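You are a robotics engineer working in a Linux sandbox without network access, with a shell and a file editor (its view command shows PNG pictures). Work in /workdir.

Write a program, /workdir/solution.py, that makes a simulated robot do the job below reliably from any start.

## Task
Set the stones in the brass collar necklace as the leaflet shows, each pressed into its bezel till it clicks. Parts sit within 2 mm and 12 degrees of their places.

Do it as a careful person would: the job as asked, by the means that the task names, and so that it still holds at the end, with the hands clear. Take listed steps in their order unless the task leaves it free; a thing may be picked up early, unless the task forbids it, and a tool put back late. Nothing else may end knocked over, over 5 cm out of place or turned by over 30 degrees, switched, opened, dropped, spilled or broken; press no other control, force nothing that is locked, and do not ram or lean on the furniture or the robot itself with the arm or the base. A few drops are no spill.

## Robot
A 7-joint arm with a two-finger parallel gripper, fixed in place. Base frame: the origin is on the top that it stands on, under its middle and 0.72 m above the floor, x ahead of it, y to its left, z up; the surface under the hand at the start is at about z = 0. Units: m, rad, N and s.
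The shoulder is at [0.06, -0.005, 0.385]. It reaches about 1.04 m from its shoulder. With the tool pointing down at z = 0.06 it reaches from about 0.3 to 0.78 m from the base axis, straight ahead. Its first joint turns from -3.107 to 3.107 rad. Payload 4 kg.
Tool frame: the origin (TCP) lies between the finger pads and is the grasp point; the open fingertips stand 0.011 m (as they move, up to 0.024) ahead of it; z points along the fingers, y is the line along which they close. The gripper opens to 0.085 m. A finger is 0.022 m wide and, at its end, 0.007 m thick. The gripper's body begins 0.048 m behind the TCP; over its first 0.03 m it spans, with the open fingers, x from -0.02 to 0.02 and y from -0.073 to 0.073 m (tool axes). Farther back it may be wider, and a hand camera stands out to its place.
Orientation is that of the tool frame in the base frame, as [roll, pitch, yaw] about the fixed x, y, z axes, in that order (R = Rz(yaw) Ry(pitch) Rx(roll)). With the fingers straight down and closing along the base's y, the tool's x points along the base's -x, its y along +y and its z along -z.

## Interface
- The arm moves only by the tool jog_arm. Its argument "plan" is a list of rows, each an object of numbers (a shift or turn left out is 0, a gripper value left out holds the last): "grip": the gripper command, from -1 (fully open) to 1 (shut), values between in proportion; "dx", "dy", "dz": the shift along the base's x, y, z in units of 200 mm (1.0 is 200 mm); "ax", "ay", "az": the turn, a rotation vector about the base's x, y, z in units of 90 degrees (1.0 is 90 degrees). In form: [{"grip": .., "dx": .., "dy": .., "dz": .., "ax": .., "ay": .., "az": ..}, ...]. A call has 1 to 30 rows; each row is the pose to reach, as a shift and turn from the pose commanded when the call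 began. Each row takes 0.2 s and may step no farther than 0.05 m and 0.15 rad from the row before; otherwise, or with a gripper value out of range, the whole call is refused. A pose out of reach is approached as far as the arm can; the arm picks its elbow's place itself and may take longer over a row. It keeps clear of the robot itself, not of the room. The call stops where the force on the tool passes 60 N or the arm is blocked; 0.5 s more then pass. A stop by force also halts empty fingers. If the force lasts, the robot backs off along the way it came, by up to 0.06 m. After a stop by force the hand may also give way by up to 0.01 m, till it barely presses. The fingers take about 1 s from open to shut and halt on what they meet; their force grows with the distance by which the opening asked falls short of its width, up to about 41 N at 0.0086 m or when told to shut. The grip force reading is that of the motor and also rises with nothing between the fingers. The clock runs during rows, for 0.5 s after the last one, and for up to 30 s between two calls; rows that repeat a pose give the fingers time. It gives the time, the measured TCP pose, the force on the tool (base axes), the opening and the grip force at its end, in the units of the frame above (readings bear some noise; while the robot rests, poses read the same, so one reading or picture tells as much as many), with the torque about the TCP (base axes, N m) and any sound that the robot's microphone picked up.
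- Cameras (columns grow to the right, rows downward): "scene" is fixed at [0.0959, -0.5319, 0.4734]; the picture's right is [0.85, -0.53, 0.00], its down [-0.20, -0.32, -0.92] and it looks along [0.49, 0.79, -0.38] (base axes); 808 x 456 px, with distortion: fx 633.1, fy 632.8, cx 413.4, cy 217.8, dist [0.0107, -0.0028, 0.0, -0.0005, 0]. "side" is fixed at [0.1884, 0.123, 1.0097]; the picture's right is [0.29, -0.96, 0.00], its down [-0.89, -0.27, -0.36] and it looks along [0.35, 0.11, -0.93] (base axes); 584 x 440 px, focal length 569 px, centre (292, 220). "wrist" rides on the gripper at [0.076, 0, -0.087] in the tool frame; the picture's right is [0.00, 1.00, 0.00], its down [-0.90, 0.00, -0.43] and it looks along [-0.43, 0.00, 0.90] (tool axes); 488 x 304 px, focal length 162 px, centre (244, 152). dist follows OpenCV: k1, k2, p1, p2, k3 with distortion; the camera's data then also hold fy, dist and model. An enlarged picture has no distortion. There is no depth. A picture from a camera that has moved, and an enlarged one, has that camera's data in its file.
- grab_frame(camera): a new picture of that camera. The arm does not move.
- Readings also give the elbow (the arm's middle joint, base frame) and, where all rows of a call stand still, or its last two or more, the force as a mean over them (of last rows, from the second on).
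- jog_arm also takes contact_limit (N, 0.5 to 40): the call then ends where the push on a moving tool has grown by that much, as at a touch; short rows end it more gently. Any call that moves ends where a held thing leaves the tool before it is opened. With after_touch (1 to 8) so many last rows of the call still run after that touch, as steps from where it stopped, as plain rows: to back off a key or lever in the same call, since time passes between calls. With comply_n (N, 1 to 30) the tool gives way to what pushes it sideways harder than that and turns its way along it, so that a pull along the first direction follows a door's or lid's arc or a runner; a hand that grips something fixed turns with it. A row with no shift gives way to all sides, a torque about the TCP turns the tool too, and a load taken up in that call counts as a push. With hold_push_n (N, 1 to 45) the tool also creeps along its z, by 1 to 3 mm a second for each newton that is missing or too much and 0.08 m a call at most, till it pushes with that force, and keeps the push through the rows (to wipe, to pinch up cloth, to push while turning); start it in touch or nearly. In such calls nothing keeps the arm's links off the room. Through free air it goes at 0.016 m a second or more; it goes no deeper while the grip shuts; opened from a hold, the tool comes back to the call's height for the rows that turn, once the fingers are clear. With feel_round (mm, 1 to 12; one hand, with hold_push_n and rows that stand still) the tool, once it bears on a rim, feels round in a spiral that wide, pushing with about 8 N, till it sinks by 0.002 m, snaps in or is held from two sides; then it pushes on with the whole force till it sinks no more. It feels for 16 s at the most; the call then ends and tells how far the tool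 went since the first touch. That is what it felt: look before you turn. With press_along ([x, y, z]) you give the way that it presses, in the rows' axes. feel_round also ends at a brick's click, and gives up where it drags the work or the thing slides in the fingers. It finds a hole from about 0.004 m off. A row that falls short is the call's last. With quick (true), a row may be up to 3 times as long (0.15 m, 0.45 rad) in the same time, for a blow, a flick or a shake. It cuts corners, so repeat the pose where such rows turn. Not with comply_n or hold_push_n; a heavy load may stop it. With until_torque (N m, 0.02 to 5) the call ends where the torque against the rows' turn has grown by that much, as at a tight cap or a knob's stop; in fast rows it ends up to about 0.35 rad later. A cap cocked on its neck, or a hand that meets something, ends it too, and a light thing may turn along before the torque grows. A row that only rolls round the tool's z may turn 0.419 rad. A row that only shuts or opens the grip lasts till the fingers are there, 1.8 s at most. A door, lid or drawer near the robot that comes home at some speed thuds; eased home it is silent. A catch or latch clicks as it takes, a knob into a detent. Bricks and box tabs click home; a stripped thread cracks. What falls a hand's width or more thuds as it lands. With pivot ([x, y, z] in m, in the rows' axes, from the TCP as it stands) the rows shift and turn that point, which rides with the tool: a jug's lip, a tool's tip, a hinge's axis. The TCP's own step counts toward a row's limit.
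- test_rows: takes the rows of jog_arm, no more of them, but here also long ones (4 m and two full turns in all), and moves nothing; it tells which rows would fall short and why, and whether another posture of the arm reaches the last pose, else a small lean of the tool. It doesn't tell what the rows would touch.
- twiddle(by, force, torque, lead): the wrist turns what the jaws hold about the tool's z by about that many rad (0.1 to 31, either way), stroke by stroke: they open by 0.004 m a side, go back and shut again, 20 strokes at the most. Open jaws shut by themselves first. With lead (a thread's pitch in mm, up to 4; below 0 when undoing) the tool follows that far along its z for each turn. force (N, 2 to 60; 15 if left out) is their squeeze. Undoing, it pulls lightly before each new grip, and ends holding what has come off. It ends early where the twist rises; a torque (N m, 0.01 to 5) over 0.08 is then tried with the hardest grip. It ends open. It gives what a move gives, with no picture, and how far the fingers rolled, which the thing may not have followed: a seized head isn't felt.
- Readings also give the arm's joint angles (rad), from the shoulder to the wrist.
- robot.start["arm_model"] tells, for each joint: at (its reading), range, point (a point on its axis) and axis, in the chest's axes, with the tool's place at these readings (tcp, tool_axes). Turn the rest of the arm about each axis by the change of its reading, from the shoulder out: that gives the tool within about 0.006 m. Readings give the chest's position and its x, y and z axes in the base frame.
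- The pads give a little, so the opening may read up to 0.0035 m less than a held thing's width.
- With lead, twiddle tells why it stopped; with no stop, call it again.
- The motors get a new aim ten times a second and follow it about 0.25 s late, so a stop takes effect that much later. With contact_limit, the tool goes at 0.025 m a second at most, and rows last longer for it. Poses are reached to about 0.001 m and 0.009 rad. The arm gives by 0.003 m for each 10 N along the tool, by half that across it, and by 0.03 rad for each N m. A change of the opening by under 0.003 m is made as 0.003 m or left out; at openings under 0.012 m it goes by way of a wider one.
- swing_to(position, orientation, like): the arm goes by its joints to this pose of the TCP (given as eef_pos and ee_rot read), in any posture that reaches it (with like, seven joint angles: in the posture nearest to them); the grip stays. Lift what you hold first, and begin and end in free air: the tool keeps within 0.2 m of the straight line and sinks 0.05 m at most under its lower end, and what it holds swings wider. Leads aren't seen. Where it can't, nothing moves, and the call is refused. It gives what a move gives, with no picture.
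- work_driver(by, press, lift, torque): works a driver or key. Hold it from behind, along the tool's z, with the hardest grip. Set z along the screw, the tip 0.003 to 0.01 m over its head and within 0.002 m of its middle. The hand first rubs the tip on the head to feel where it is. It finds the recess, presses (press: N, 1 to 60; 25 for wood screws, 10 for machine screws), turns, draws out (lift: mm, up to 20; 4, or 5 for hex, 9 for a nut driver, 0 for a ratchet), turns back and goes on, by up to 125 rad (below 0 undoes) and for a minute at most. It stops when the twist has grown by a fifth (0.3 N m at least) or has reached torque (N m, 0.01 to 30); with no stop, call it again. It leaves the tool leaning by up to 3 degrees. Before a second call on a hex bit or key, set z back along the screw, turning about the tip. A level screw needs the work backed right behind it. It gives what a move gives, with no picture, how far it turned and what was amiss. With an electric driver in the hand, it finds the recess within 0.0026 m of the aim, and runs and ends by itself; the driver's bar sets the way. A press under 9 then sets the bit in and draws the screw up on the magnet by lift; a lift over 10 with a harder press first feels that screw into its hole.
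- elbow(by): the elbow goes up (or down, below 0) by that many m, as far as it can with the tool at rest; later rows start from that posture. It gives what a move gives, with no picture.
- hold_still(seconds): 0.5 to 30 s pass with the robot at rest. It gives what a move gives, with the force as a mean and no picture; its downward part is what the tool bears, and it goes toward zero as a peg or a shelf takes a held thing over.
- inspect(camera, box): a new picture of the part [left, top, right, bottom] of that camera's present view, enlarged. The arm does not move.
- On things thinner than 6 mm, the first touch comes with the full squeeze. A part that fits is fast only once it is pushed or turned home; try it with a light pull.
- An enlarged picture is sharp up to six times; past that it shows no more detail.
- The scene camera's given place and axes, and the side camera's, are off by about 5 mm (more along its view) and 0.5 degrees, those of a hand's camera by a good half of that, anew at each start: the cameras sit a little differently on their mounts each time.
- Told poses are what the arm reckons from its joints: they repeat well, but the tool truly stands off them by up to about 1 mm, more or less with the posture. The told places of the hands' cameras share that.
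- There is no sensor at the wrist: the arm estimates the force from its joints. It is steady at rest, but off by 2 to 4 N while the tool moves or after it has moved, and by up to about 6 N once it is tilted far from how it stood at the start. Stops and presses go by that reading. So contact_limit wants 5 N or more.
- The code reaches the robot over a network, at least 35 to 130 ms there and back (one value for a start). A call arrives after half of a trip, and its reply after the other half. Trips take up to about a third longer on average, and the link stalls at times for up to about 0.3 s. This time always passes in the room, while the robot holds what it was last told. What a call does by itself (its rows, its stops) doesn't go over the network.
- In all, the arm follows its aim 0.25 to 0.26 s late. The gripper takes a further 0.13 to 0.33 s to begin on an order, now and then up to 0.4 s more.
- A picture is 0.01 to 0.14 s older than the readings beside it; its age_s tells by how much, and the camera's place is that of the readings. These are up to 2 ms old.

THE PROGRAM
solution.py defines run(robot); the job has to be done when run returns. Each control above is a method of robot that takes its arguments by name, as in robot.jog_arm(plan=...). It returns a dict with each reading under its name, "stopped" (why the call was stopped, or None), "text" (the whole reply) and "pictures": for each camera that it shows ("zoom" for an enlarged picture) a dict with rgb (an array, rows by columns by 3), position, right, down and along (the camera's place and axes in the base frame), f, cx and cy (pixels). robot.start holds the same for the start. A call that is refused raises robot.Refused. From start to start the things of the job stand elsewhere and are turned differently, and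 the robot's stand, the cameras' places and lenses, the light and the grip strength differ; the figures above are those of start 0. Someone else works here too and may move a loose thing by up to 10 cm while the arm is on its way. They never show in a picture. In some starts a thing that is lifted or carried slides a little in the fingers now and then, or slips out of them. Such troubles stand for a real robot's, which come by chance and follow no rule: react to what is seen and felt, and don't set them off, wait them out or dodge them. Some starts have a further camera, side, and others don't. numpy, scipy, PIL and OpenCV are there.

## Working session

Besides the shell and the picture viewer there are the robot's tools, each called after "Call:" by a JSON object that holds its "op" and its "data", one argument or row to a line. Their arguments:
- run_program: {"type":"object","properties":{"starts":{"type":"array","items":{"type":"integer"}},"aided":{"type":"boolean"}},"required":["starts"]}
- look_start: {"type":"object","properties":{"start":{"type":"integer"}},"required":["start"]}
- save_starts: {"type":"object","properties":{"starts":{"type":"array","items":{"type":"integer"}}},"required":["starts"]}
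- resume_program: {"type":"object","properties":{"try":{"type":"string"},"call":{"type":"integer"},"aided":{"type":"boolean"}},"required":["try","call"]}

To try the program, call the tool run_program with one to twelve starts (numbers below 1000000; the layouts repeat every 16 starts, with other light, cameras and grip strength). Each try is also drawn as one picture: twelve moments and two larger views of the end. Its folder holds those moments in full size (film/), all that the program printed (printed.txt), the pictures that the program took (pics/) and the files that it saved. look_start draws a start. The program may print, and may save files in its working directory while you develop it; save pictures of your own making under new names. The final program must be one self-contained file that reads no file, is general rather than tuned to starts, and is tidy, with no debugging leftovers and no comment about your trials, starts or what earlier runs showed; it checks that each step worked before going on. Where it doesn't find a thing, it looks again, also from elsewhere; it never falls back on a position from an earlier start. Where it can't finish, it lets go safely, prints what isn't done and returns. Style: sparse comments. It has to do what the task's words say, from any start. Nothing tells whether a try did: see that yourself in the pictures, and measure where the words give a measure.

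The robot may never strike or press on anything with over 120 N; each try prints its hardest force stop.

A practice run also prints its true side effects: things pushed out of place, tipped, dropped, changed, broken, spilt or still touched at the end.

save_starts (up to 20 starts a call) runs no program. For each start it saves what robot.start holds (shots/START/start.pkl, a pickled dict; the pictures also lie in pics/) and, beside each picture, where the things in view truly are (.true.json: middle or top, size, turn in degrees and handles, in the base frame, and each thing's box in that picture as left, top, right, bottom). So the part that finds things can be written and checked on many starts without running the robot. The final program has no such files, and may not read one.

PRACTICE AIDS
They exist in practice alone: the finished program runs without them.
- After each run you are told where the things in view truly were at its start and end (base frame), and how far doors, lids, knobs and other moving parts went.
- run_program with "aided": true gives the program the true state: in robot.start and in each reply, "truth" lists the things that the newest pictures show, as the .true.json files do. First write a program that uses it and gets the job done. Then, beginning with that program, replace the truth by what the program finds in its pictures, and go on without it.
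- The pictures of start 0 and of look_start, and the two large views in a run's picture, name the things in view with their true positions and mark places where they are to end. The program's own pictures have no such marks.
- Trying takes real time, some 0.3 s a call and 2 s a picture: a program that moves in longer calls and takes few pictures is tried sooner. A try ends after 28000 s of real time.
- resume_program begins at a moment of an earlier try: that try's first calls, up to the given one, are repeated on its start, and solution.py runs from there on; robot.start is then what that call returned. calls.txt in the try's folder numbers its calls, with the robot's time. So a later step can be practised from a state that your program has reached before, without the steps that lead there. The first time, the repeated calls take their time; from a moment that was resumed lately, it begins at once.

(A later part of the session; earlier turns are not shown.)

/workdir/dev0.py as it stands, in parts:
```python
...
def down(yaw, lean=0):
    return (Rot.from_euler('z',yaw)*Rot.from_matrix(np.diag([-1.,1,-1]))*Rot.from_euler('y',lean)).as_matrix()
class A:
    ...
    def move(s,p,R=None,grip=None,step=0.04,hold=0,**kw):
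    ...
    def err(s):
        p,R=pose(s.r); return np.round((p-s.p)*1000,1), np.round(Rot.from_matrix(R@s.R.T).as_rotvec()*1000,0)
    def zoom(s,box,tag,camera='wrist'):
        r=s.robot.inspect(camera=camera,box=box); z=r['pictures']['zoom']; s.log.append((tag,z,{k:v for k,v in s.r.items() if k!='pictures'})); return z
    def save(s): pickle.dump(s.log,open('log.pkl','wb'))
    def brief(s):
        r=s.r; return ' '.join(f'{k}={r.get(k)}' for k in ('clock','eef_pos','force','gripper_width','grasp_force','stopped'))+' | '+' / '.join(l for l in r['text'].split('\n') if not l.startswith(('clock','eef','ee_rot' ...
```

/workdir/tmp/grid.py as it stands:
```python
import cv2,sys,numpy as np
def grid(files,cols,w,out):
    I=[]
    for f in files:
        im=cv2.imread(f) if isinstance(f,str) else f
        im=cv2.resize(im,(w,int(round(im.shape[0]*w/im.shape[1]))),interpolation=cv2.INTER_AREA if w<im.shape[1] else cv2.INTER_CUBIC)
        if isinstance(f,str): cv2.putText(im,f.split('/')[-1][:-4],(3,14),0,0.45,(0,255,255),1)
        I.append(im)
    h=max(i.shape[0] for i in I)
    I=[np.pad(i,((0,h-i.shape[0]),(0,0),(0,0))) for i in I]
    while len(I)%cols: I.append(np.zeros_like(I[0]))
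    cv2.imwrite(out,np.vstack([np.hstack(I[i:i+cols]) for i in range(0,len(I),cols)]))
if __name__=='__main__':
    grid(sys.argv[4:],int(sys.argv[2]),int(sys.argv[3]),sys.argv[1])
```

Call:
{"op": "run_program", "data": {
  "starts": [4]
}}

```text
start 4: the program ran to its end; ended at 36 s after 34 calls; force stops 0; side effects: none; picture: runs/005_start4/film.png
truly, at the start (base frame, m): red round stone middle [0.581, 0.309, 0.034], turned -135.0 degrees; white round stone middle [0.418, 0.061, 0.034], turned -135.0 degrees; red round stone middle [0.337, 0.065, 0.034], turned -135.0 degrees; white round stone middle [0.704, 0.263, 0.034], turned -135.0 degrees; red round stone middle [0.662, 0.305, 0.034], turned -135.0 degrees; white round stone middle [0.658, 0.387, 0.034], turned -135.0 degrees; red round stone middle [0.421, -0.02, 0.034], turned -135.0 degrees; teal oval stone middle [0.298, 0.026, 0.034], turned -135.0 degrees; blue square stone middle [0.379, 0.023, 0.034], turned -135.0 degrees; teal oval stone middle [0.619, 0.348, 0.034], turned -135.0 degrees; blue square stone middle [0.743, 0.302, 0.034], turned -135.0 degrees; teal oval stone middle [0.701, 0.344, 0.034], turned -135.0 degrees; orange drop stone middle [0.375, 0.104, 0.034], turned -135.0 degrees; green drop stone middle [0.623, 0.266, 0.034], turned -135.0 degrees; orange drop stone middle [0.34, -0.016, 0.034], turned -135.0 degrees; brass collar middle [0.551, 0.133, 0.027], turned -135.0 degrees
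truly, at the end (base frame, m): red round stone middle [0.581, 0.309, 0.034], turned -135.0 degrees; white round stone middle [0.418, 0.061, 0.034], turned -135.0 degrees; red round stone middle [0.337, 0.065, 0.034], turned -135.0 degrees; white round stone middle [0.704, 0.263, 0.034], turned -135.0 degrees; red round stone middle [0.662, 0.305, 0.034], turned -135.0 degrees; white round stone middle [0.658, 0.387, 0.034], turned -135.0 degrees; red round stone middle [0.421, -0.02, 0.034], turned -135.0 degrees; teal oval stone middle [0.298, 0.026, 0.034], turned -135.0 degrees; blue square stone middle [0.379, 0.023, 0.034], turned -135.0 degrees; teal oval stone middle [0.619, 0.348, 0.034], turned -135.0 degrees; blue square stone middle [0.743, 0.302, 0.034], turned -135.0 degrees; teal oval stone middle [0.701, 0.344, 0.034], turned -135.0 degrees; orange drop stone middle [0.375, 0.104, 0.034], turned -135.0 degrees; green drop stone middle [0.623, 0.266, 0.034], turned -135.0 degrees; orange drop stone middle [0.34, -0.016, 0.034], turned -135.0 degrees; brass collar middle [0.551, 0.133, 0.027], turned -135.0 degrees
(array([-0.6,  0.5, -0.3]), array([-4.,  4., -2.])) [0.524 0.16  0.101] [0.037, 0.902, -0.48, 1.682, 0.592, 0.71, 1.532]
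(array([ 0. , -0.1, -0.3]), array([-0.,  2.,  3.])) [0.501 0.183 0.104] [0.534, 0.817, -0.117, 1.855, 0.857, 0.583, 0.995]
(array([-0. , -0.5,  0.4]), array([ 2., -2., -3.])) [0.525 0.16  0.101] [0.143, 0.86, -0.293, 1.691, 0.372, 0.644, 0.913]
(array([-0.7,  0.8, -0.7]), array([ 1., -2., -1.])) [0.526 0.194 0.104] [0.508, 0.962, -0.108, 1.449, 0.456, 0.988, 0.674]
(array([ 0.2, -0.3,  0.4]), array([ 0.,  0., -2.])) [0.526 0.16  0.101] [0.258, 0.838, -0.11, 1.691, 0.141, 0.62, 0.339]
(array([-0.1,  0.4, -0.7]), array([-1., -2.,  4.])) [0.549 0.183 0.104] [0.447, 1.075, 0.037, 1.147, 0.096, 1.248, 0.321]
(array([-0.1, -0.1,  0.1]), array([-4.,  0., -3.])) [0.526 0.159 0.101] [0.424, 0.834, 0.15, 1.698, -0.185, 0.625, -0.216]
(array([ 0.5,  0.1, -0.1]), array([ 1., -1.,  2.])) [0.56  0.157 0.104] [0.244, 1.084, -0.005, 1.124, -0.096, 1.271, -0.244]
(array([ 0.5, -0.9,  0.1]), array([ 3., -2., -6.])) [0.526 0.158 0.101] [0.457, 0.836, 0.216, 1.705, -0.279, 0.63, -0.874]
(array([-0.3, -0. , -0.2]), array([ 2., -3., -1.])) [0.549 0.135 0.104] [0.129, 0.974, 0.051, 1.401, -0.367, 1.025, -0.649]
(array([-0. ,  0.4,  0.3]), array([-1., -4.,  3.])) [0.526 0.16  0.101] [0.229, 0.841, -0.161, 1.693, 0.209, 0.621, 0.281]
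(array([0.1, 0.1, 0.1]), array([ 2., -2., -4.])) [0.549 0.183 0.104] [0.433, 1.073, 0.016, 1.147, 0.112, 1.251, 0.305]
(array([ 0.1, -0.8, -0.3]), array([2., 4., 2.])) [0.524 0.159 0.101] [-0.038, 0.937, -0.6, 1.684, 0.721, 0.756, 2.142]
(array([-0.6,  0.3, -0.3]), array([ 2.,  4., -3.])) [0.491 0.162 0.104] [0.698, 0.747, 0.304, 2.136, 1.016, -0.017, 1.532]
(array([ 0.3, -0.1,  0.3]), array([-4., -2.,  1.]))
```

```bash
cd /workdir; P=runs/005_start4/pics; F=($(ls $P/*.png | tail -n +4)); python3 tmp/grid.py tmp/c.png 3 600 ${F[0]} ${F[1]} ${F[5]} ${F[-4]} ${F[-3]} ${F[-2]} ${F[-1]}
```

```text
(no output)
```

View /workdir/tmp/c.png

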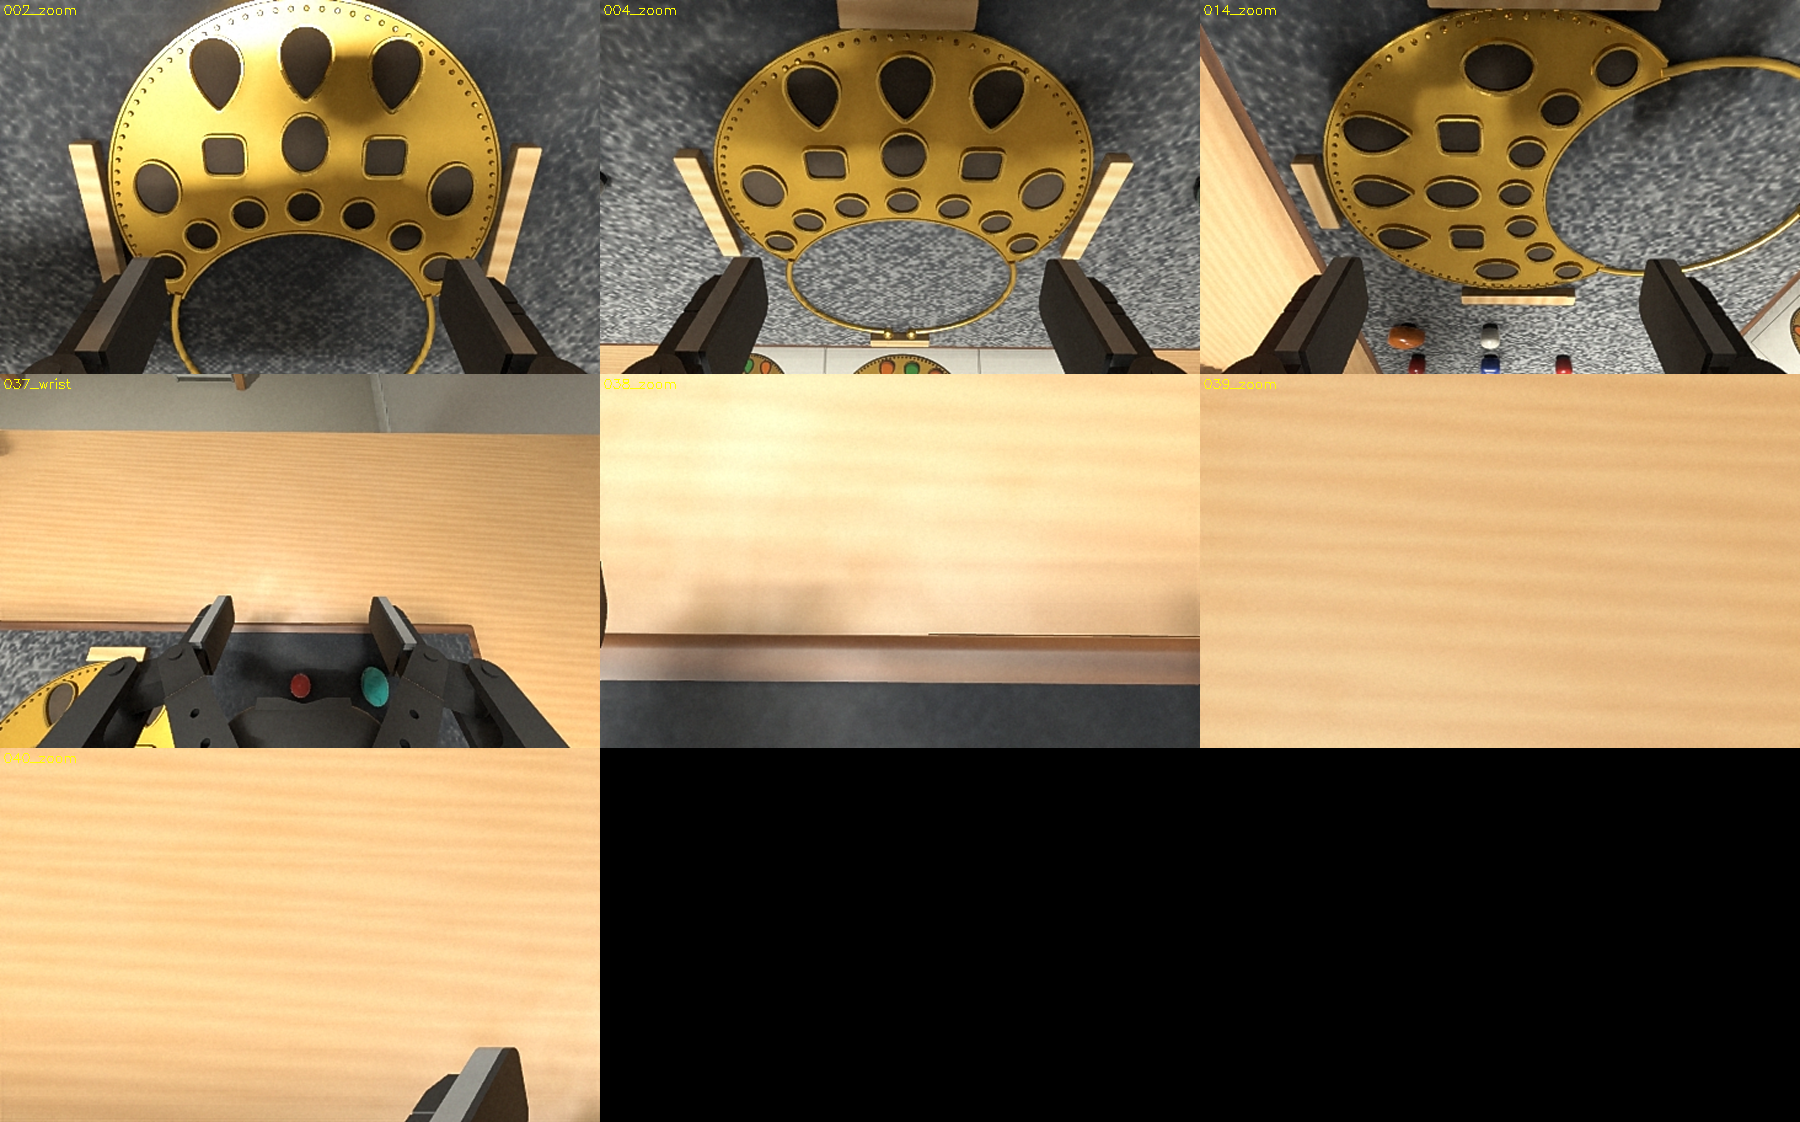

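```bash
cd /workdir; cat > solution.py <<'E'
import sys; sys.path.insert(0,'/workdir')
from dev0 import *
def run(robot):
    a=A(robot)
    c=np.array([0.525,0.159,0.])
    y0=-np.pi/4
    def look(pt,yaw,lean,dist):
        R=down(y0+yaw,lean)
        cam=R@np.array([0.076,0,-0.087]); al=R@np.array([-0.43,0,0.9])
        p=np.array(pt)-al*dist-cam
        a.move(p,R,hold=1); print(a.err(), np.round(p,3))
    for yaw in (0,-1.57,-3.14,-1.57,0):
        look(c+[0,0,0.027],yaw,0.44,0.19)
        a.zoom([244-85,152-55,244+85,152+55],'collar')
    for pt in ([0.623,0.266,0.034],[0.581,0.309,0.034],[0.619,0.348,0.034],[0.379,0.023,0.034]):
        a.move(a.p+[0,0,0.03])
        look(pt,0,0.44,0.17)
        a.zoom([244-40,152-25,244+40,152+25],'top')
    a.move([0.5,0.3,0.2],down(y0))
    for pt in ([0.581,0.309,0.034],[0.619,0.348,0.034],[0.623,0.266,0.034],[0.51,0.175,0.027]):
        look(pt,0,-0.85,0.22)
        a.zoom([244-40,152-25,244+40,152+25],'low')
    a.save()
E
```

```text
(no output)
```

Call:
{"op": "run_program", "data": {
  "starts": [4]
}}

```text
start 4: the program ran to its end; ended at 36 s after 31 calls; force stops 0; side effects: none; picture: runs/006_start4/film.png
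truly, at the start (base frame, m): red round stone middle [0.581, 0.309, 0.034], turned -135.0 degrees; white round stone middle [0.418, 0.061, 0.034], turned -135.0 degrees; red round stone middle [0.337, 0.065, 0.034], turned -135.0 degrees; white round stone middle [0.704, 0.263, 0.034], turned -135.0 degrees; red round stone middle [0.662, 0.305, 0.034], turned -135.0 degrees; white round stone middle [0.658, 0.387, 0.034], turned -135.0 degrees; red round stone middle [0.421, -0.02, 0.034], turned -135.0 degrees; teal oval stone middle [0.298, 0.026, 0.034], turned -135.0 degrees; blue square stone middle [0.379, 0.023, 0.034], turned -135.0 degrees; teal oval stone middle [0.619, 0.348, 0.034], turned -135.0 degrees; blue square stone middle [0.743, 0.302, 0.034], turned -135.0 degrees; teal oval stone middle [0.701, 0.344, 0.034], turned -135.0 degrees; orange drop stone middle [0.375, 0.104, 0.034], turned -135.0 degrees; green drop stone middle [0.623, 0.266, 0.034], turned -135.0 degrees; orange drop stone middle [0.34, -0.016, 0.034], turned -135.0 degrees; brass collar middle [0.551, 0.133, 0.027], turned -135.0 degrees
truly, at the end (base frame, m): red round stone middle [0.581, 0.309, 0.034], turned -135.0 degrees; white round stone middle [0.418, 0.061, 0.034], turned -135.0 degrees; red round stone middle [0.337, 0.065, 0.034], turned -135.0 degrees; white round stone middle [0.704, 0.263, 0.034], turned -135.0 degrees; red round stone middle [0.662, 0.305, 0.034], turned -135.0 degrees; white round stone middle [0.658, 0.387, 0.034], turned -135.0 degrees; red round stone middle [0.421, -0.02, 0.034], turned -135.0 degrees; teal oval stone middle [0.298, 0.026, 0.034], turned -135.0 degrees; blue square stone middle [0.379, 0.023, 0.034], turned -135.0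 degrees; teal oval stone middle [0.619, 0.348, 0.034], turned -135.0 degrees; blue square stone middle [0.743, 0.302, 0.034], turned -135.0 degrees; teal oval stone middle [0.701, 0.344, 0.034], turned -135.0 degrees; orange drop stone middle [0.375, 0.104, 0.034], turned -135.0 degrees; green drop stone middle [0.623, 0.266, 0.034], turned -135.0 degrees; orange drop stone middle [0.34, -0.016, 0.034], turned -135.0 degrees; brass collar middle [0.551, 0.133, 0.027], turned -135.0 degrees
(array([-0.1,  0.6, -0. ]), array([ 2.,  4., -4.])) [0.547 0.137 0.105]
(array([-0.4, -0.1,  0.1]), array([ 2.,  2., -1.])) [0.503 0.137 0.105]
(array([ 0.4,  0.3, -0.2]), array([ 2.,  4., -4.])) [0.503 0.181 0.105]
(array([-0.4, -0.1, -0.3]), array([ 3., -1., -2.])) [0.503 0.137 0.105]
(array([ 0. ,  0.2, -0.6]), array([-2., -0., -2.])) [0.547 0.137 0.105]
(array([-0.5,  0.5, -0.6]), array([-2., -0., -4.])) [0.645 0.244 0.092]
(array([-0.5, -0.1, -0.2]), array([-4., -2., -3.])) [0.603 0.287 0.092]
(array([-0.1,  0.1, -0.6]), array([-2., -0., -3.])) [0.641 0.326 0.092]
(array([-0.2,  0.2,  0.3]), array([-2., -1., -3.])) [0.401 0.001 0.092]
(array([ 0.1, -0.1, -0.5]), array([ 4.,  3., -2.])) [0.513 0.377 0.093]
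(array([-0.4, -0.2,  0.1]), array([-1.,  4.,  0.])) [0.551 0.416 0.093]
(array([-0.2, -0.5, -0.1]), array([-0.,  3.,  1.])) [0.555 0.334 0.093]
(array([-0.4, -0.6, -0.3]), array([-2.,  2.,  1.])) [0.442 0.243 0.086]
```

```bash
cd /workdir; P=$(ls -d runs/* | tail -1)/pics; F=($(ls $P/*.png | tail -n +4)); python3 tmp/grid.py tmp/c.png 3 600 ${F[0]} ${F[@]:5:8}
```

```text
(no output)
```

View /workdir/tmp/c.png

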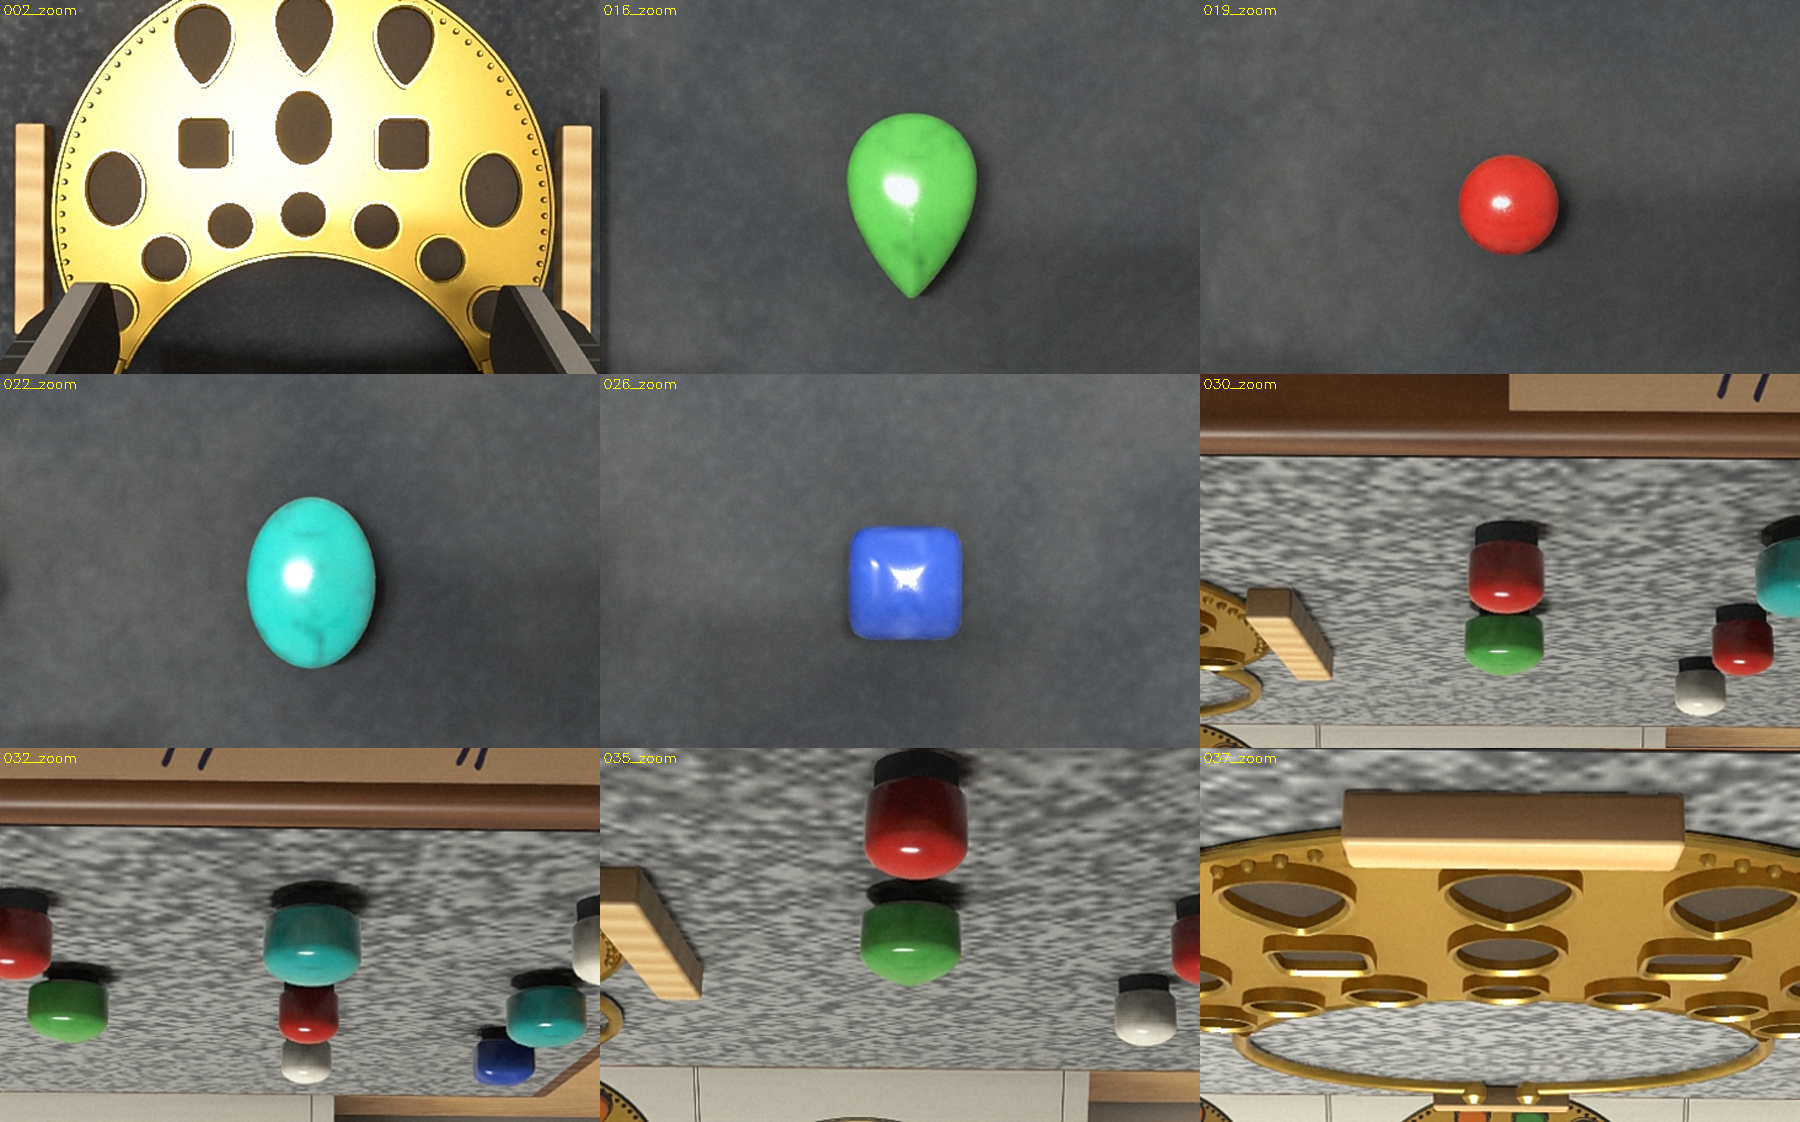

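```bash
cd /workdir; cat > tmp/model.py <<'E'
import pickle, numpy as np, cv2
from scipy.spatial.transform import Rotation as Rot
from scipy.optimize import least_squares
L=[x for f in ('runs/005_start4/log.pkl','runs/006_start4/log.pkl') for x in pickle.load(open(f,'rb')) if x[0]=='collar']
def camR(z): 
    M=np.array([z['right'],z['down'],z['along']]).T; u,_,v=np.linalg.svd(M); return u@v
a=np.radians(-135); Rc=np.array([[np.cos(a),-np.sin(a)],[np.sin(a),np.cos(a)]]); c=np.array([0.551,0.133])
def proj(z,P,dp=np.zeros(3),dw=np.zeros(3)):
    R=camR(z); p=z['position']+R@dp; R=R@Rot.from_rotvec(dw).as_matrix()
    q=(P-p)@R; return np.stack([z['cx']+z['f']*q[...,0]/q[...,2],z['cy']+z['f']*q[...,1]/q[...,2]],-1)
def rect(z,h,res=0.00025,**k):
    xs=np.arange(-0.1,0.1,res); ys=np.arange(-0.13,0.04,res)
    X,Y=np.meshgrid(xs,ys); P=np.dstack([np.dstack([X,Y])@Rc.T+c,np.full(X.shape,h)])
    uv=proj(z,P,**k).astype(np.float32)-0.5
    return cv2.remap(z['rgb'],uv[...,0],uv[...,1],cv2.INTER_LINEAR),xs,ys
if __name__=='__main__':
  for i in (0,14):
    z=L[i][1]; r=L[i][2]
    Rt=Rot.from_euler('xyz',r['ee_rot']).as_matrix()
    print(Rt.T@(z['position']-r['eef_pos']), np.round(Rt.T@camR(z),4), z['f'],z['cx'],z['cy'],z['rgb'].shape)
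  im,xs,ys=rect(L[14][1],0.027)
  im2,xs,ys=rect(L[5][1],0.027)
  cv2.imwrite('tmp/c.png',np.hstack([im,im2])[::-1,:,::-1])
  for i in (14,15,0,2,4,6):
    im,xs,ys=rect(L[i][1],0.027)
    f=im.astype(float); m=((f[...,0]<130)&(f[...,0]-f[...,2]<45)).astype(np.uint8)
    m=cv2.morphologyEx(m,cv2.MORPH_OPEN,np.ones((5,5)))
    n,lab,st,ce=cv2.connectedComponentsWithStats(m)
    o=[(round((ys[0]+ce[k][1]*0.00025)*1e3,1),round((xs[0]+ce[k][0]*0.00025)*1e3,1),st[k][2]/4,st[k][3]/4) for k in range(1,n) if 100<st[k][4]/16<450]
    print(i,[tuple(map(float,(b,a,c_,d))) for a,b,c_,d in sorted(o)])
E
python3 tmp/model.py
```

```text
[ 0.07665112 -0.00023498 -0.08780006] [[ 1.200e-03 -9.027e-01 -4.302e-01]
 [ 1.000e+00  8.000e-04  1.000e-03]
 [-5.000e-04 -4.302e-01  9.027e-01]] 329.2 244.0 152.0 (304, 488, 3)
[ 0.07703632 -0.00020281 -0.08738086] [[ 8.000e-04 -9.023e-01 -4.311e-01]
 [ 1.000e+00  1.100e-03 -5.000e-04]
 [ 9.000e-04 -4.311e-01  9.023e-01]] 449.0 244.0 152.0 (304, 488, 3)
14 [(33.4, -90.0, 16.25, 20.5), (-36.4, -88.2, 17.75, 25.0), (-2.1, -58.8, 11.75, 17.0), (-36.2, -52.9, 14.5, 15.25), (64.1, -37.4, 17.5, 22.75), (-66.5, -37.0, 17.5, 23.75), (-1.5, -27.7, 12.0, 11.25), (-26.3, -24.5, 14.25, 13.25), (46.4, -13.5, 14.0, 13.25), (-48.9, -13.0, 14.0, 13.75), (-91.3, 1.9, 16.5, 46.5)]
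15 [(1.3, -94.9, 17.0, 21.25), (-33.5, -89.6, 18.25, 24.0), (36.2, -89.5, 18.75, 26.0), (1.9, -58.9, 14.5, 19.5), (36.0, -54.1, 16.75, 16.75), (-33.3, -53.9, 13.75, 14.5), (1.9, -29.4, 13.5, 13.0), (27.0, -26.1, 14.25, 14.5), (-23.2, -25.2, 13.75, 12.5), (49.7, -14.8, 14.5, 14.5), (-45.8, -13.9, 13.75, 13.5)]
0 [(-2.1, -91.2, 18.0, 24.0), (-36.8, -87.5, 18.5, 26.25), (32.9, -87.0, 17.75, 22.75), (-1.6, -57.8, 18.25, 23.5), (33.0, -52.4, 15.75, 15.25), (-36.1, -52.0, 16.25, 15.75), (64.3, -36.5, 17.25, 23.0), (-67.2, -35.5, 18.0, 23.75), (-1.4, -27.6, 14.0, 13.75), (23.9, -23.8, 14.0, 13.75), (-26.6, -23.4, 14.0, 14.0), (46.9, -12.2, 14.0, 13.75), (-49.5, -11.6, 14.25, 13.75)]
2 [(1.6, -90.7, 14.0, 21.5), (35.8, -88.1, 17.0, 25.0), (-34.8, -85.3, 16.75, 22.0), (1.1, -57.5, 17.75, 23.75), (35.7, -52.7, 15.75, 16.25), (-33.5, -52.0, 16.25, 16.25), (67.2, -36.6, 17.5, 23.5), (-64.4, -36.0, 18.0, 24.25), (1.3, -27.7, 14.25, 14.0), (26.7, -23.8, 14.0, 14.0), (-23.9, -23.7, 14.25, 14.25), (49.7, -12.5, 13.75, 13.75), (-46.6, -11.8, 14.0, 13.75), (68.0, 5.7, 13.25, 13.75), (-64.6, 6.6, 14.0, 13.5)]
4 [(2.3, -93.9, 17.25, 24.75), (-32.1, -90.2, 16.0, 22.0), (37.4, -90.2, 16.75, 24.5), (2.5, -59.6, 18.25, 23.75), (37.4, -54.4, 15.0, 15.75), (-31.5, -53.2, 15.0, 15.75), (68.7, -38.7, 17.0, 23.75), (-63.0, -37.6, 18.5, 23.5), (2.8, -29.8, 13.75, 13.75), (28.2, -26.0, 14.0, 13.75), (-22.7, -25.6, 14.25, 14.25), (51.1, -14.5, 13.5, 14.0), (-45.3, -14.0, 14.5, 14.5), (69.4, 3.6, 13.75, 13.75), (-63.2, 4.4, 14.25, 14.25)]
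6 [(2.4, -96.9, 17.75, 24.5), (37.5, -93.0, 17.5, 24.75), (-32.6, -92.3, 18.0, 24.75), (2.6, -62.2, 18.0, 23.75), (37.1, -57.1, 16.25, 16.25), (-32.0, -56.7, 16.5, 16.5), (68.6, -41.8, 17.5, 23.5), (-62.9, -40.5, 18.0, 24.0), (2.7, -32.3, 14.5, 14.25), (28.1, -28.7, 14.25, 14.0), (-22.4, -28.1, 14.25, 14.75), (51.3, -17.4, 13.5, 13.75), (-45.2, -16.4, 14.75, 14.0), (69.5, 0.6, 13.0, 14.0)]
```

View /workdir/tmp/c.png

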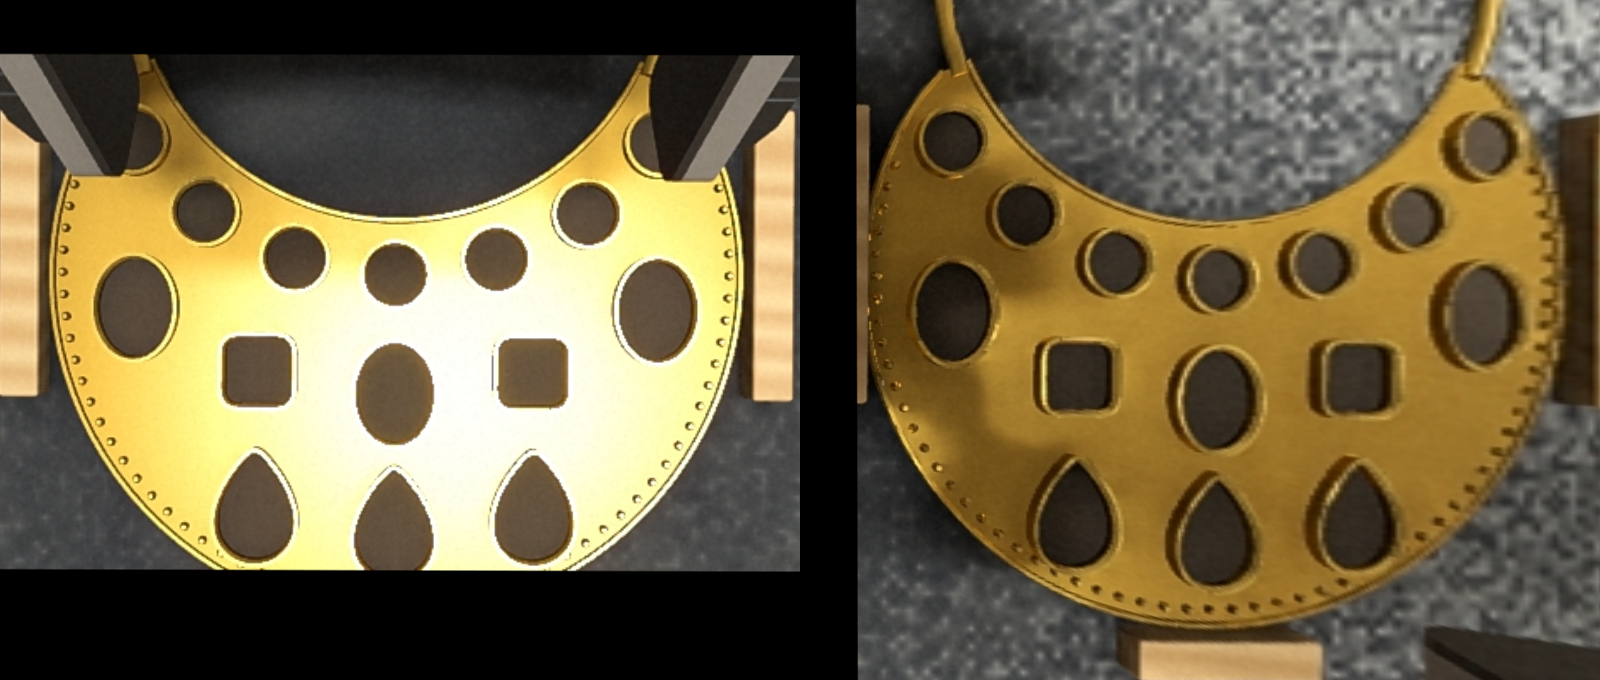

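```bash
cd /workdir; cat > tmp/model2.py <<'E'
from model import *
T=[x for x in pickle.load(open('runs/006_start4/log.pkl','rb')) if x[0]=='top']
from scipy import ndimage as ni
for (tag,z,r),nm in zip(T,['drop','round','oval','square']):
    f=z['rgb'].astype(float); m=(f.max(2)-f.min(2)>45); m=ni.binary_fill_holes(ni.binary_closing(m,iterations=2))
    lab,n=ni.label(m); m=lab==lab[152,244]
    s=(z['position'][2]-0.035)/z['f']*1e3
    rows=np.where(m.any(1))[0]; cols=np.where(m.any(0))[0]
    print(nm,len(cols)*s,len(rows)*s, m.sum()*s*s)
    mid=(rows[0]+rows[-1])/2
    print([(round(float((y-mid)*s),1),round(float(m[y].sum()*s/2),2)) for y in np.linspace(rows[0],rows[-1],22).round().astype(int)])
E
PYTHONPATH=tmp python3 tmp/model2.py
```

```text
Traceback (most recent call last):
  File "/workdir/tmp/model2.py", line 1, in <module>
    from model import *
  File "/workdir/tmp/model.py", line 1, in <module>
    import pickle, numpy as np, cv2
ModuleNotFoundError: No module named 'cv2'
```

```bash
cd /workdir; echo $PYTHONPATH; python3 tmp/model2.py
```

```text
drop 17.955350815024804 25.65050116432115 329.85136927039474
[(-12.7, 1.28), (-11.5, 4.7), (-10.3, 6.41), (-9.1, 7.35), (-8.0, 8.12), (-6.8, 8.46), (-5.4, 8.81), (-4.2, 8.98), (-3.0, 8.98), (-1.8, 8.81), (-0.6, 8.64), (0.6, 8.29), (1.8, 7.95), (3.0, 7.44), (4.2, 6.84), (5.4, 6.16), (6.8, 5.39), (8.0, 4.62), (9.1, 3.68), (10.3, 2.74), (11.5, 1.71), (12.7, 0.34)]
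round 13.859471499443147 13.859471499443147 153.02972640218636
[(-6.8, 1.28), (-6.2, 3.34), (-5.5, 4.36), (-5.0, 4.96), (-4.3, 5.56), (-3.6, 5.99), (-2.9, 6.33), (-2.2, 6.59), (-1.7, 6.76), (-1.0, 6.84), (-0.3, 6.93), (0.3, 6.93), (1.0, 6.93), (1.7, 6.76), (2.2, 6.59), (2.9, 6.42), (3.6, 5.99), (4.3, 5.56), (5.0, 4.96), (5.5, 4.36), (6.2, 3.34), (6.8, 1.45)]
oval 17.96598157335223 23.783537511390094 333.3746880699629
[(-11.8, 0.86), (-10.6, 3.94), (-9.6, 5.3), (-8.4, 6.33), (-7.4, 7.02), (-6.2, 7.61), (-5.1, 8.04), (-3.9, 8.47), (-2.7, 8.64), (-1.7, 8.81), (-0.5, 8.9), (0.5, 8.98), (1.7, 8.81), (2.7, 8.64), (3.9, 8.47), (5.1, 8.13), (6.2, 7.61), (7.4, 6.93), (8.4, 6.33), (9.6, 5.39), (10.6, 4.11), (11.8, 1.37)]
square 15.959805608990582 15.959805608990582 241.61002442014083
[(-7.9, 2.4), (-7.2, 6.69), (-6.3, 7.47), (-5.7, 7.64), (-4.8, 7.81), (-4.1, 7.89), (-3.4, 7.89), (-2.6, 7.98), (-1.9, 7.98), (-1.2, 7.98), (-0.3, 7.98), (0.3, 7.98), (1.2, 7.98), (1.9, 7.98), (2.6, 7.98), (3.4, 7.89), (4.1, 7.81), (4.8, 7.81), (5.7, 7.64), (6.3, 7.47), (7.2, 6.86), (7.9, 4.55)]
```

```bash
cd /workdir; cat > tmp/model3.py <<'E'
from model import *
from scipy import ndimage as ni
def outline(shape,n=48):
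    t=(np.arange(n)+0.5)*2*np.pi/n; c,s=np.cos(t),np.sin(t)
    if shape=='round': P=np.c_[7*c,7*s]
    if shape=='oval': P=np.c_[9*c,12*s]
    if shape=='square': P=8*np.c_[c,s]/((abs(c)**5+abs(s)**5)**0.2)[:,None]
    if shape=='drop':
        u=1-abs(t-np.pi/2)/(np.pi/2)
        P=np.where((s>0)[:,None],np.c_[9*np.sign(c)*(1-u*u),-4+17*u],np.c_[9*c,-4+9*s])
    d=np.roll(P,-1,0)-np.roll(P,1,0); N=np.c_[d[:,1],-d[:,0]]; N/=np.linalg.norm(N,axis=1)[:,None]
    return P/1e3,N
half=[('round',0,-29.5),('round',25.3,-25.6),('round',48.2,-14),('round',66.3,4),('oval',0,-59.5),('square',34.6,-54),('oval',65.8,-38),('drop',0,-92),('drop',35,-88)]
def bez(x):
    B=[]
    for i,(s,a,b) in enumerate(half):
        for sg in ((1,) if a==0 else (1,-1)): B.append((s,np.array([sg*(a+x[2*i]*(a!=0)),b+x[2*i+1]])/1e3))
    return B
def W(xy,z,x,i):
    e=x[32+3*i:35+3*i]/1e3
    return np.c_[(xy@Rot.from_euler('z',x[24]/1e3).as_matrix()[:2,:2].T+[x[25]/1e3,0])@Rc.T+c,np.broadcast_to(z,len(xy))]+e
x=np.zeros(32+3*len(L))
def pts(x,i,B,mask=None):
    z=L[i][1]; out=[]
    for s,p in B:
        P,N=outline(s); Nw=N@Rc.T
        P0=W(P+p,0.026,x,i); far=((z['position'][:2]-P0[:,:2])*Nw).sum(1)<0
        h=np.where(far,0.0255+x[26]/1e3,0.028+x[27]/1e3)
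        out.append((W(P+p+N*(0.0005+x[28]/1e3),h,x,i),np.c_[Nw,np.zeros(len(P))]))
    return out
pr=lambda x,i,P: proj(L[i][1],P,x[18:21]/1e3,x[21:24]/1e3)
for it,rng in enumerate((5,3,1.5,1.5)):
    obs=[]
    for i in range(len(L)):
        img=L[i][1]['rgb'].astype(np.float32); o=[]
        for P,N in pts(x,i,bez(x)):
            def samp(Q):
                uv=(pr(x,i,Q)-0.5).astype(np.float32); return cv2.remap(img,uv[...,0],uv[...,1],cv2.INTER_LINEAR,borderValue=(-1e3,)*3)
            fl=np.median(samp((P.mean(0)+(P-P.mean(0))*0.4)[None])[0],0)
            t=np.arange(-rng,rng+0.01,0.1)/1e3
            Q=P[:,None]+N[:,None]*t[None,:,None]; v=samp(Q)
            g=lambda v:v[...,0]+v[...,1]*0.5-v[...,2]*0.8
            d=g(v)-g(fl); ok=np.zeros(len(P),bool); uv=np.zeros((len(P),2))
            for k in range(len(P)):
                if v[k].min()<-10 or d[k,0]>25 or d[k].max()<40: continue
                j0=np.argmax(d[k]>25); top=d[k,j0:j0+8].max(); j=np.argmax(d[k]>top/2)
                if j==0: continue
                ok[k]=True; uv[k]=pr(x,i,Q[k,j-1]+(Q[k,j]-Q[k,j-1])*(top/2-d[k,j-1])/(d[k,j]-d[k,j-1]))
            if ok.mean()<0.8: ok[:]=False
            a_=pr(x,i,P); tg=pr(x,i,P+np.cross([0,0,1],N)*1e-4)-a_; nn=np.c_[tg[:,1],-tg[:,0]]/np.linalg.norm(tg,axis=1)[:,None]
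            o.append((ok,uv,nn))
        obs.append([np.concatenate(q) for q in zip(*o)])
    def res(x,sep=False):
        r=[]; B=bez(x)
        for i in range(len(L)):
            P=np.vstack([p for p,n in pts(x,i,B)]); ok,uv,nn=obs[i]
            r.append(((pr(x,i,P)-uv)*nn).sum(1)[ok])
        return r if sep else np.concatenate(r+[x[32:]*2,x[:32]*0.01])
    x=least_squares(res,x,loss='soft_l1',f_scale=0.5,max_nfev=6).x
    print(it,[round(float(np.sqrt(np.mean(q**2))),2) for q in res(x,True)])
print([(s,round(a+x[2*i]*(a!=0),2),round(b+x[2*i+1],2)) for i,(s,a,b) in enumerate(half)])
print('cam',x[18:24].round(2),'yaw,x',x[24:26].round(2),'floor',25.5+x[26],'rim',28+x[27],'clear',0.5+x[28]); print(x[32:].reshape(-1,3).round(2).T)
E
time python3 tmp/model3.py
```

```text
0 [1.1, 1.27, 0.93, 1.67, 1.02, 2.08, 1.39, nan, 1.91, nan, 1.14, 2.26, 1.69, 1.43, 1.91, 1.63, 1.0, 1.63, 1.91]
1 [0.99, 0.27, 1.2, 0.27, 0.53, 0.34, 0.33, 0.53, 0.35, 0.38, 0.62, 0.36, 0.58, 0.32, 1.98, 1.71, 0.62, 1.45, 1.94]
2 [0.38, 0.26, 0.5, 0.25, 0.52, 0.31, 0.34, 0.25, 0.35, 0.26, 0.48, 0.34, 0.35, 0.31, 0.56, 0.6, 0.61, 0.77, 0.79]
3 [0.38, 0.26, 0.46, 0.25, 0.51, 0.31, 0.34, 0.25, 0.35, 0.27, 0.48, 0.34, 0.36, 0.31, 0.56, 0.59, 0.61, 0.73, 0.75]
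[('round', np.float64(0.0), np.float64(-31.15)), ('round', np.float64(24.7), np.float64(-27.23)), ('round', np.float64(47.0), np.float64(-15.89)), ('round', np.float64(64.74), np.float64(1.84)), ('oval', np.float64(0.0), np.float64(-60.4)), ('square', np.float64(33.74), np.float64(-55.0)), ('oval', np.float64(64.22), np.float64(-39.53)), ('drop', np.float64(0.0), np.float64(-92.46)), ('drop', np.float64(34.23), np.float64(-88.31))]
cam [-2.02 -1.57  1.31  2.81  4.43 -8.03] yaw,x [ 1.4  -0.28] floor 28.215176706830714 rim 29.523547040713943 clear 0.38374875502310146
[[ 0.05 -0.12  0.01 -0.05  0.07 -0.04 -0.02  0.17  0.03 -0.18 -0.03  0.18
  -0.18 -0.2  -0.03  0.14  0.09  0.03  0.05]
 [-0.13 -0.01 -0.22  0.02  0.06  0.29  0.05 -0.03  0.32  0.01 -0.16  0.09
   0.03  0.02 -0.09  0.05 -0.48 -0.06  0.14]
 [-0.07  0.38 -0.16  0.09 -0.31  0.23 -0.2   0.65 -0.13  0.34 -0.06  0.24
  -0.3   0.12  0.07 -0.15 -0.1  -0.3   0.1 ]]
numpy/_core/fromnumeric.py:3860: RuntimeWarning: Mean of empty slice.
  return _methods._mean(a, axis=axis, dtype=dtype,
numpy/_core/_methods.py:144: RuntimeWarning: invalid value encountered in scalar divide
  ret = ret.dtype.type(ret / rcount)

real	1m45.973s
user	1m47.963s
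sys	0m0.418s
```

```bash
cd /workdir; cat >> dev0.py <<'E'
def gripw(w): return float(np.clip(1-2*w/0.085,-1,1))
a_=np.radians(-135); Rc=np.array([[np.cos(a_),-np.sin(a_)],[np.sin(a_),np.cos(a_)]])
def col(x,y,z,c=(0.551,0.133)): return np.r_[Rc@[x/1e3,y/1e3]+c,z]
def near(r,p):
    t=min((t for t in r['truth'] if 'stone' in t['name']),key=lambda t:np.linalg.norm(np.array(t['centre'][:2])-p[:2])); return t['name'],t['centre'],t['yaw'],t['tilt']
E
cat > solution.py <<'E'
import sys; sys.path.insert(0,'/workdir')
from dev0 import *
def run(robot):
    a=A(robot)
    y0=-np.pi/4
    R=down(y0+np.pi/2)
    a.move(col(0,30,0.2),R,grip=gripw(0.016))
    a.move(col(0,40,0.055),hold=2)
    a.move(col(0,40,0.04),contact_limit=5,step=0.001); print('felt',a.brief())
    a.r=robot.hold_still(seconds=0.5); print(a.brief())
    a.move(col(0,40,0.1))
    jobs=[((-145,-103),(0,-31.15),0,0),((145,-43),(24.7,-27.23),0.8,0),((200,-103),(47,-15.89),0,1.5),((200,17),(-24.7,-27.23),2.5,0)]
    for (sx,sy),(bx,by),ox,oy in jobs:
        print('--- offset',ox,oy)
        a.move(col(sx,sy,0.1),grip=gripw(0.03))
        a.move(col(sx,sy,0.055),hold=1); print(a.err())
        a.zoom([204,150,284,200],'pre')
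        a.move(a.p,grip=1); print(a.brief())
        a.move(col(sx,sy,0.08),hold=1); print(a.brief())
        a.zoom([204,150,284,200],'held')
        a.move(col(bx+ox,by+oy,0.08))
        a.move(col(bx+ox,by+oy,0.06),hold=1); print(a.err())
        a.zoom([204,150,284,200],'over')
        for z in np.arange(0.058,0.046,-0.001):
            a.move(col(bx+ox,by+oy,z),hold=1); print(round(z,3),a.err()[0],a.r['force'],a.brief().split('|')[1])
            if a.r['force'][2]>25 or 'click' in a.r['text']: break
        a.zoom([204,150,284,200],'in')
        a.move(col(bx+ox,by+oy,0.055),hold=1); print(a.err()[0],a.brief())
        a.move(a.p,grip=gripw(0.022))
        a.move(col(bx,by,0.09))
        r=robot.inspect(camera='wrist',box=[204,130,284,180]); print(near(r,a.p), a.p)
    a.save()
E
```

```text
(no output)
```

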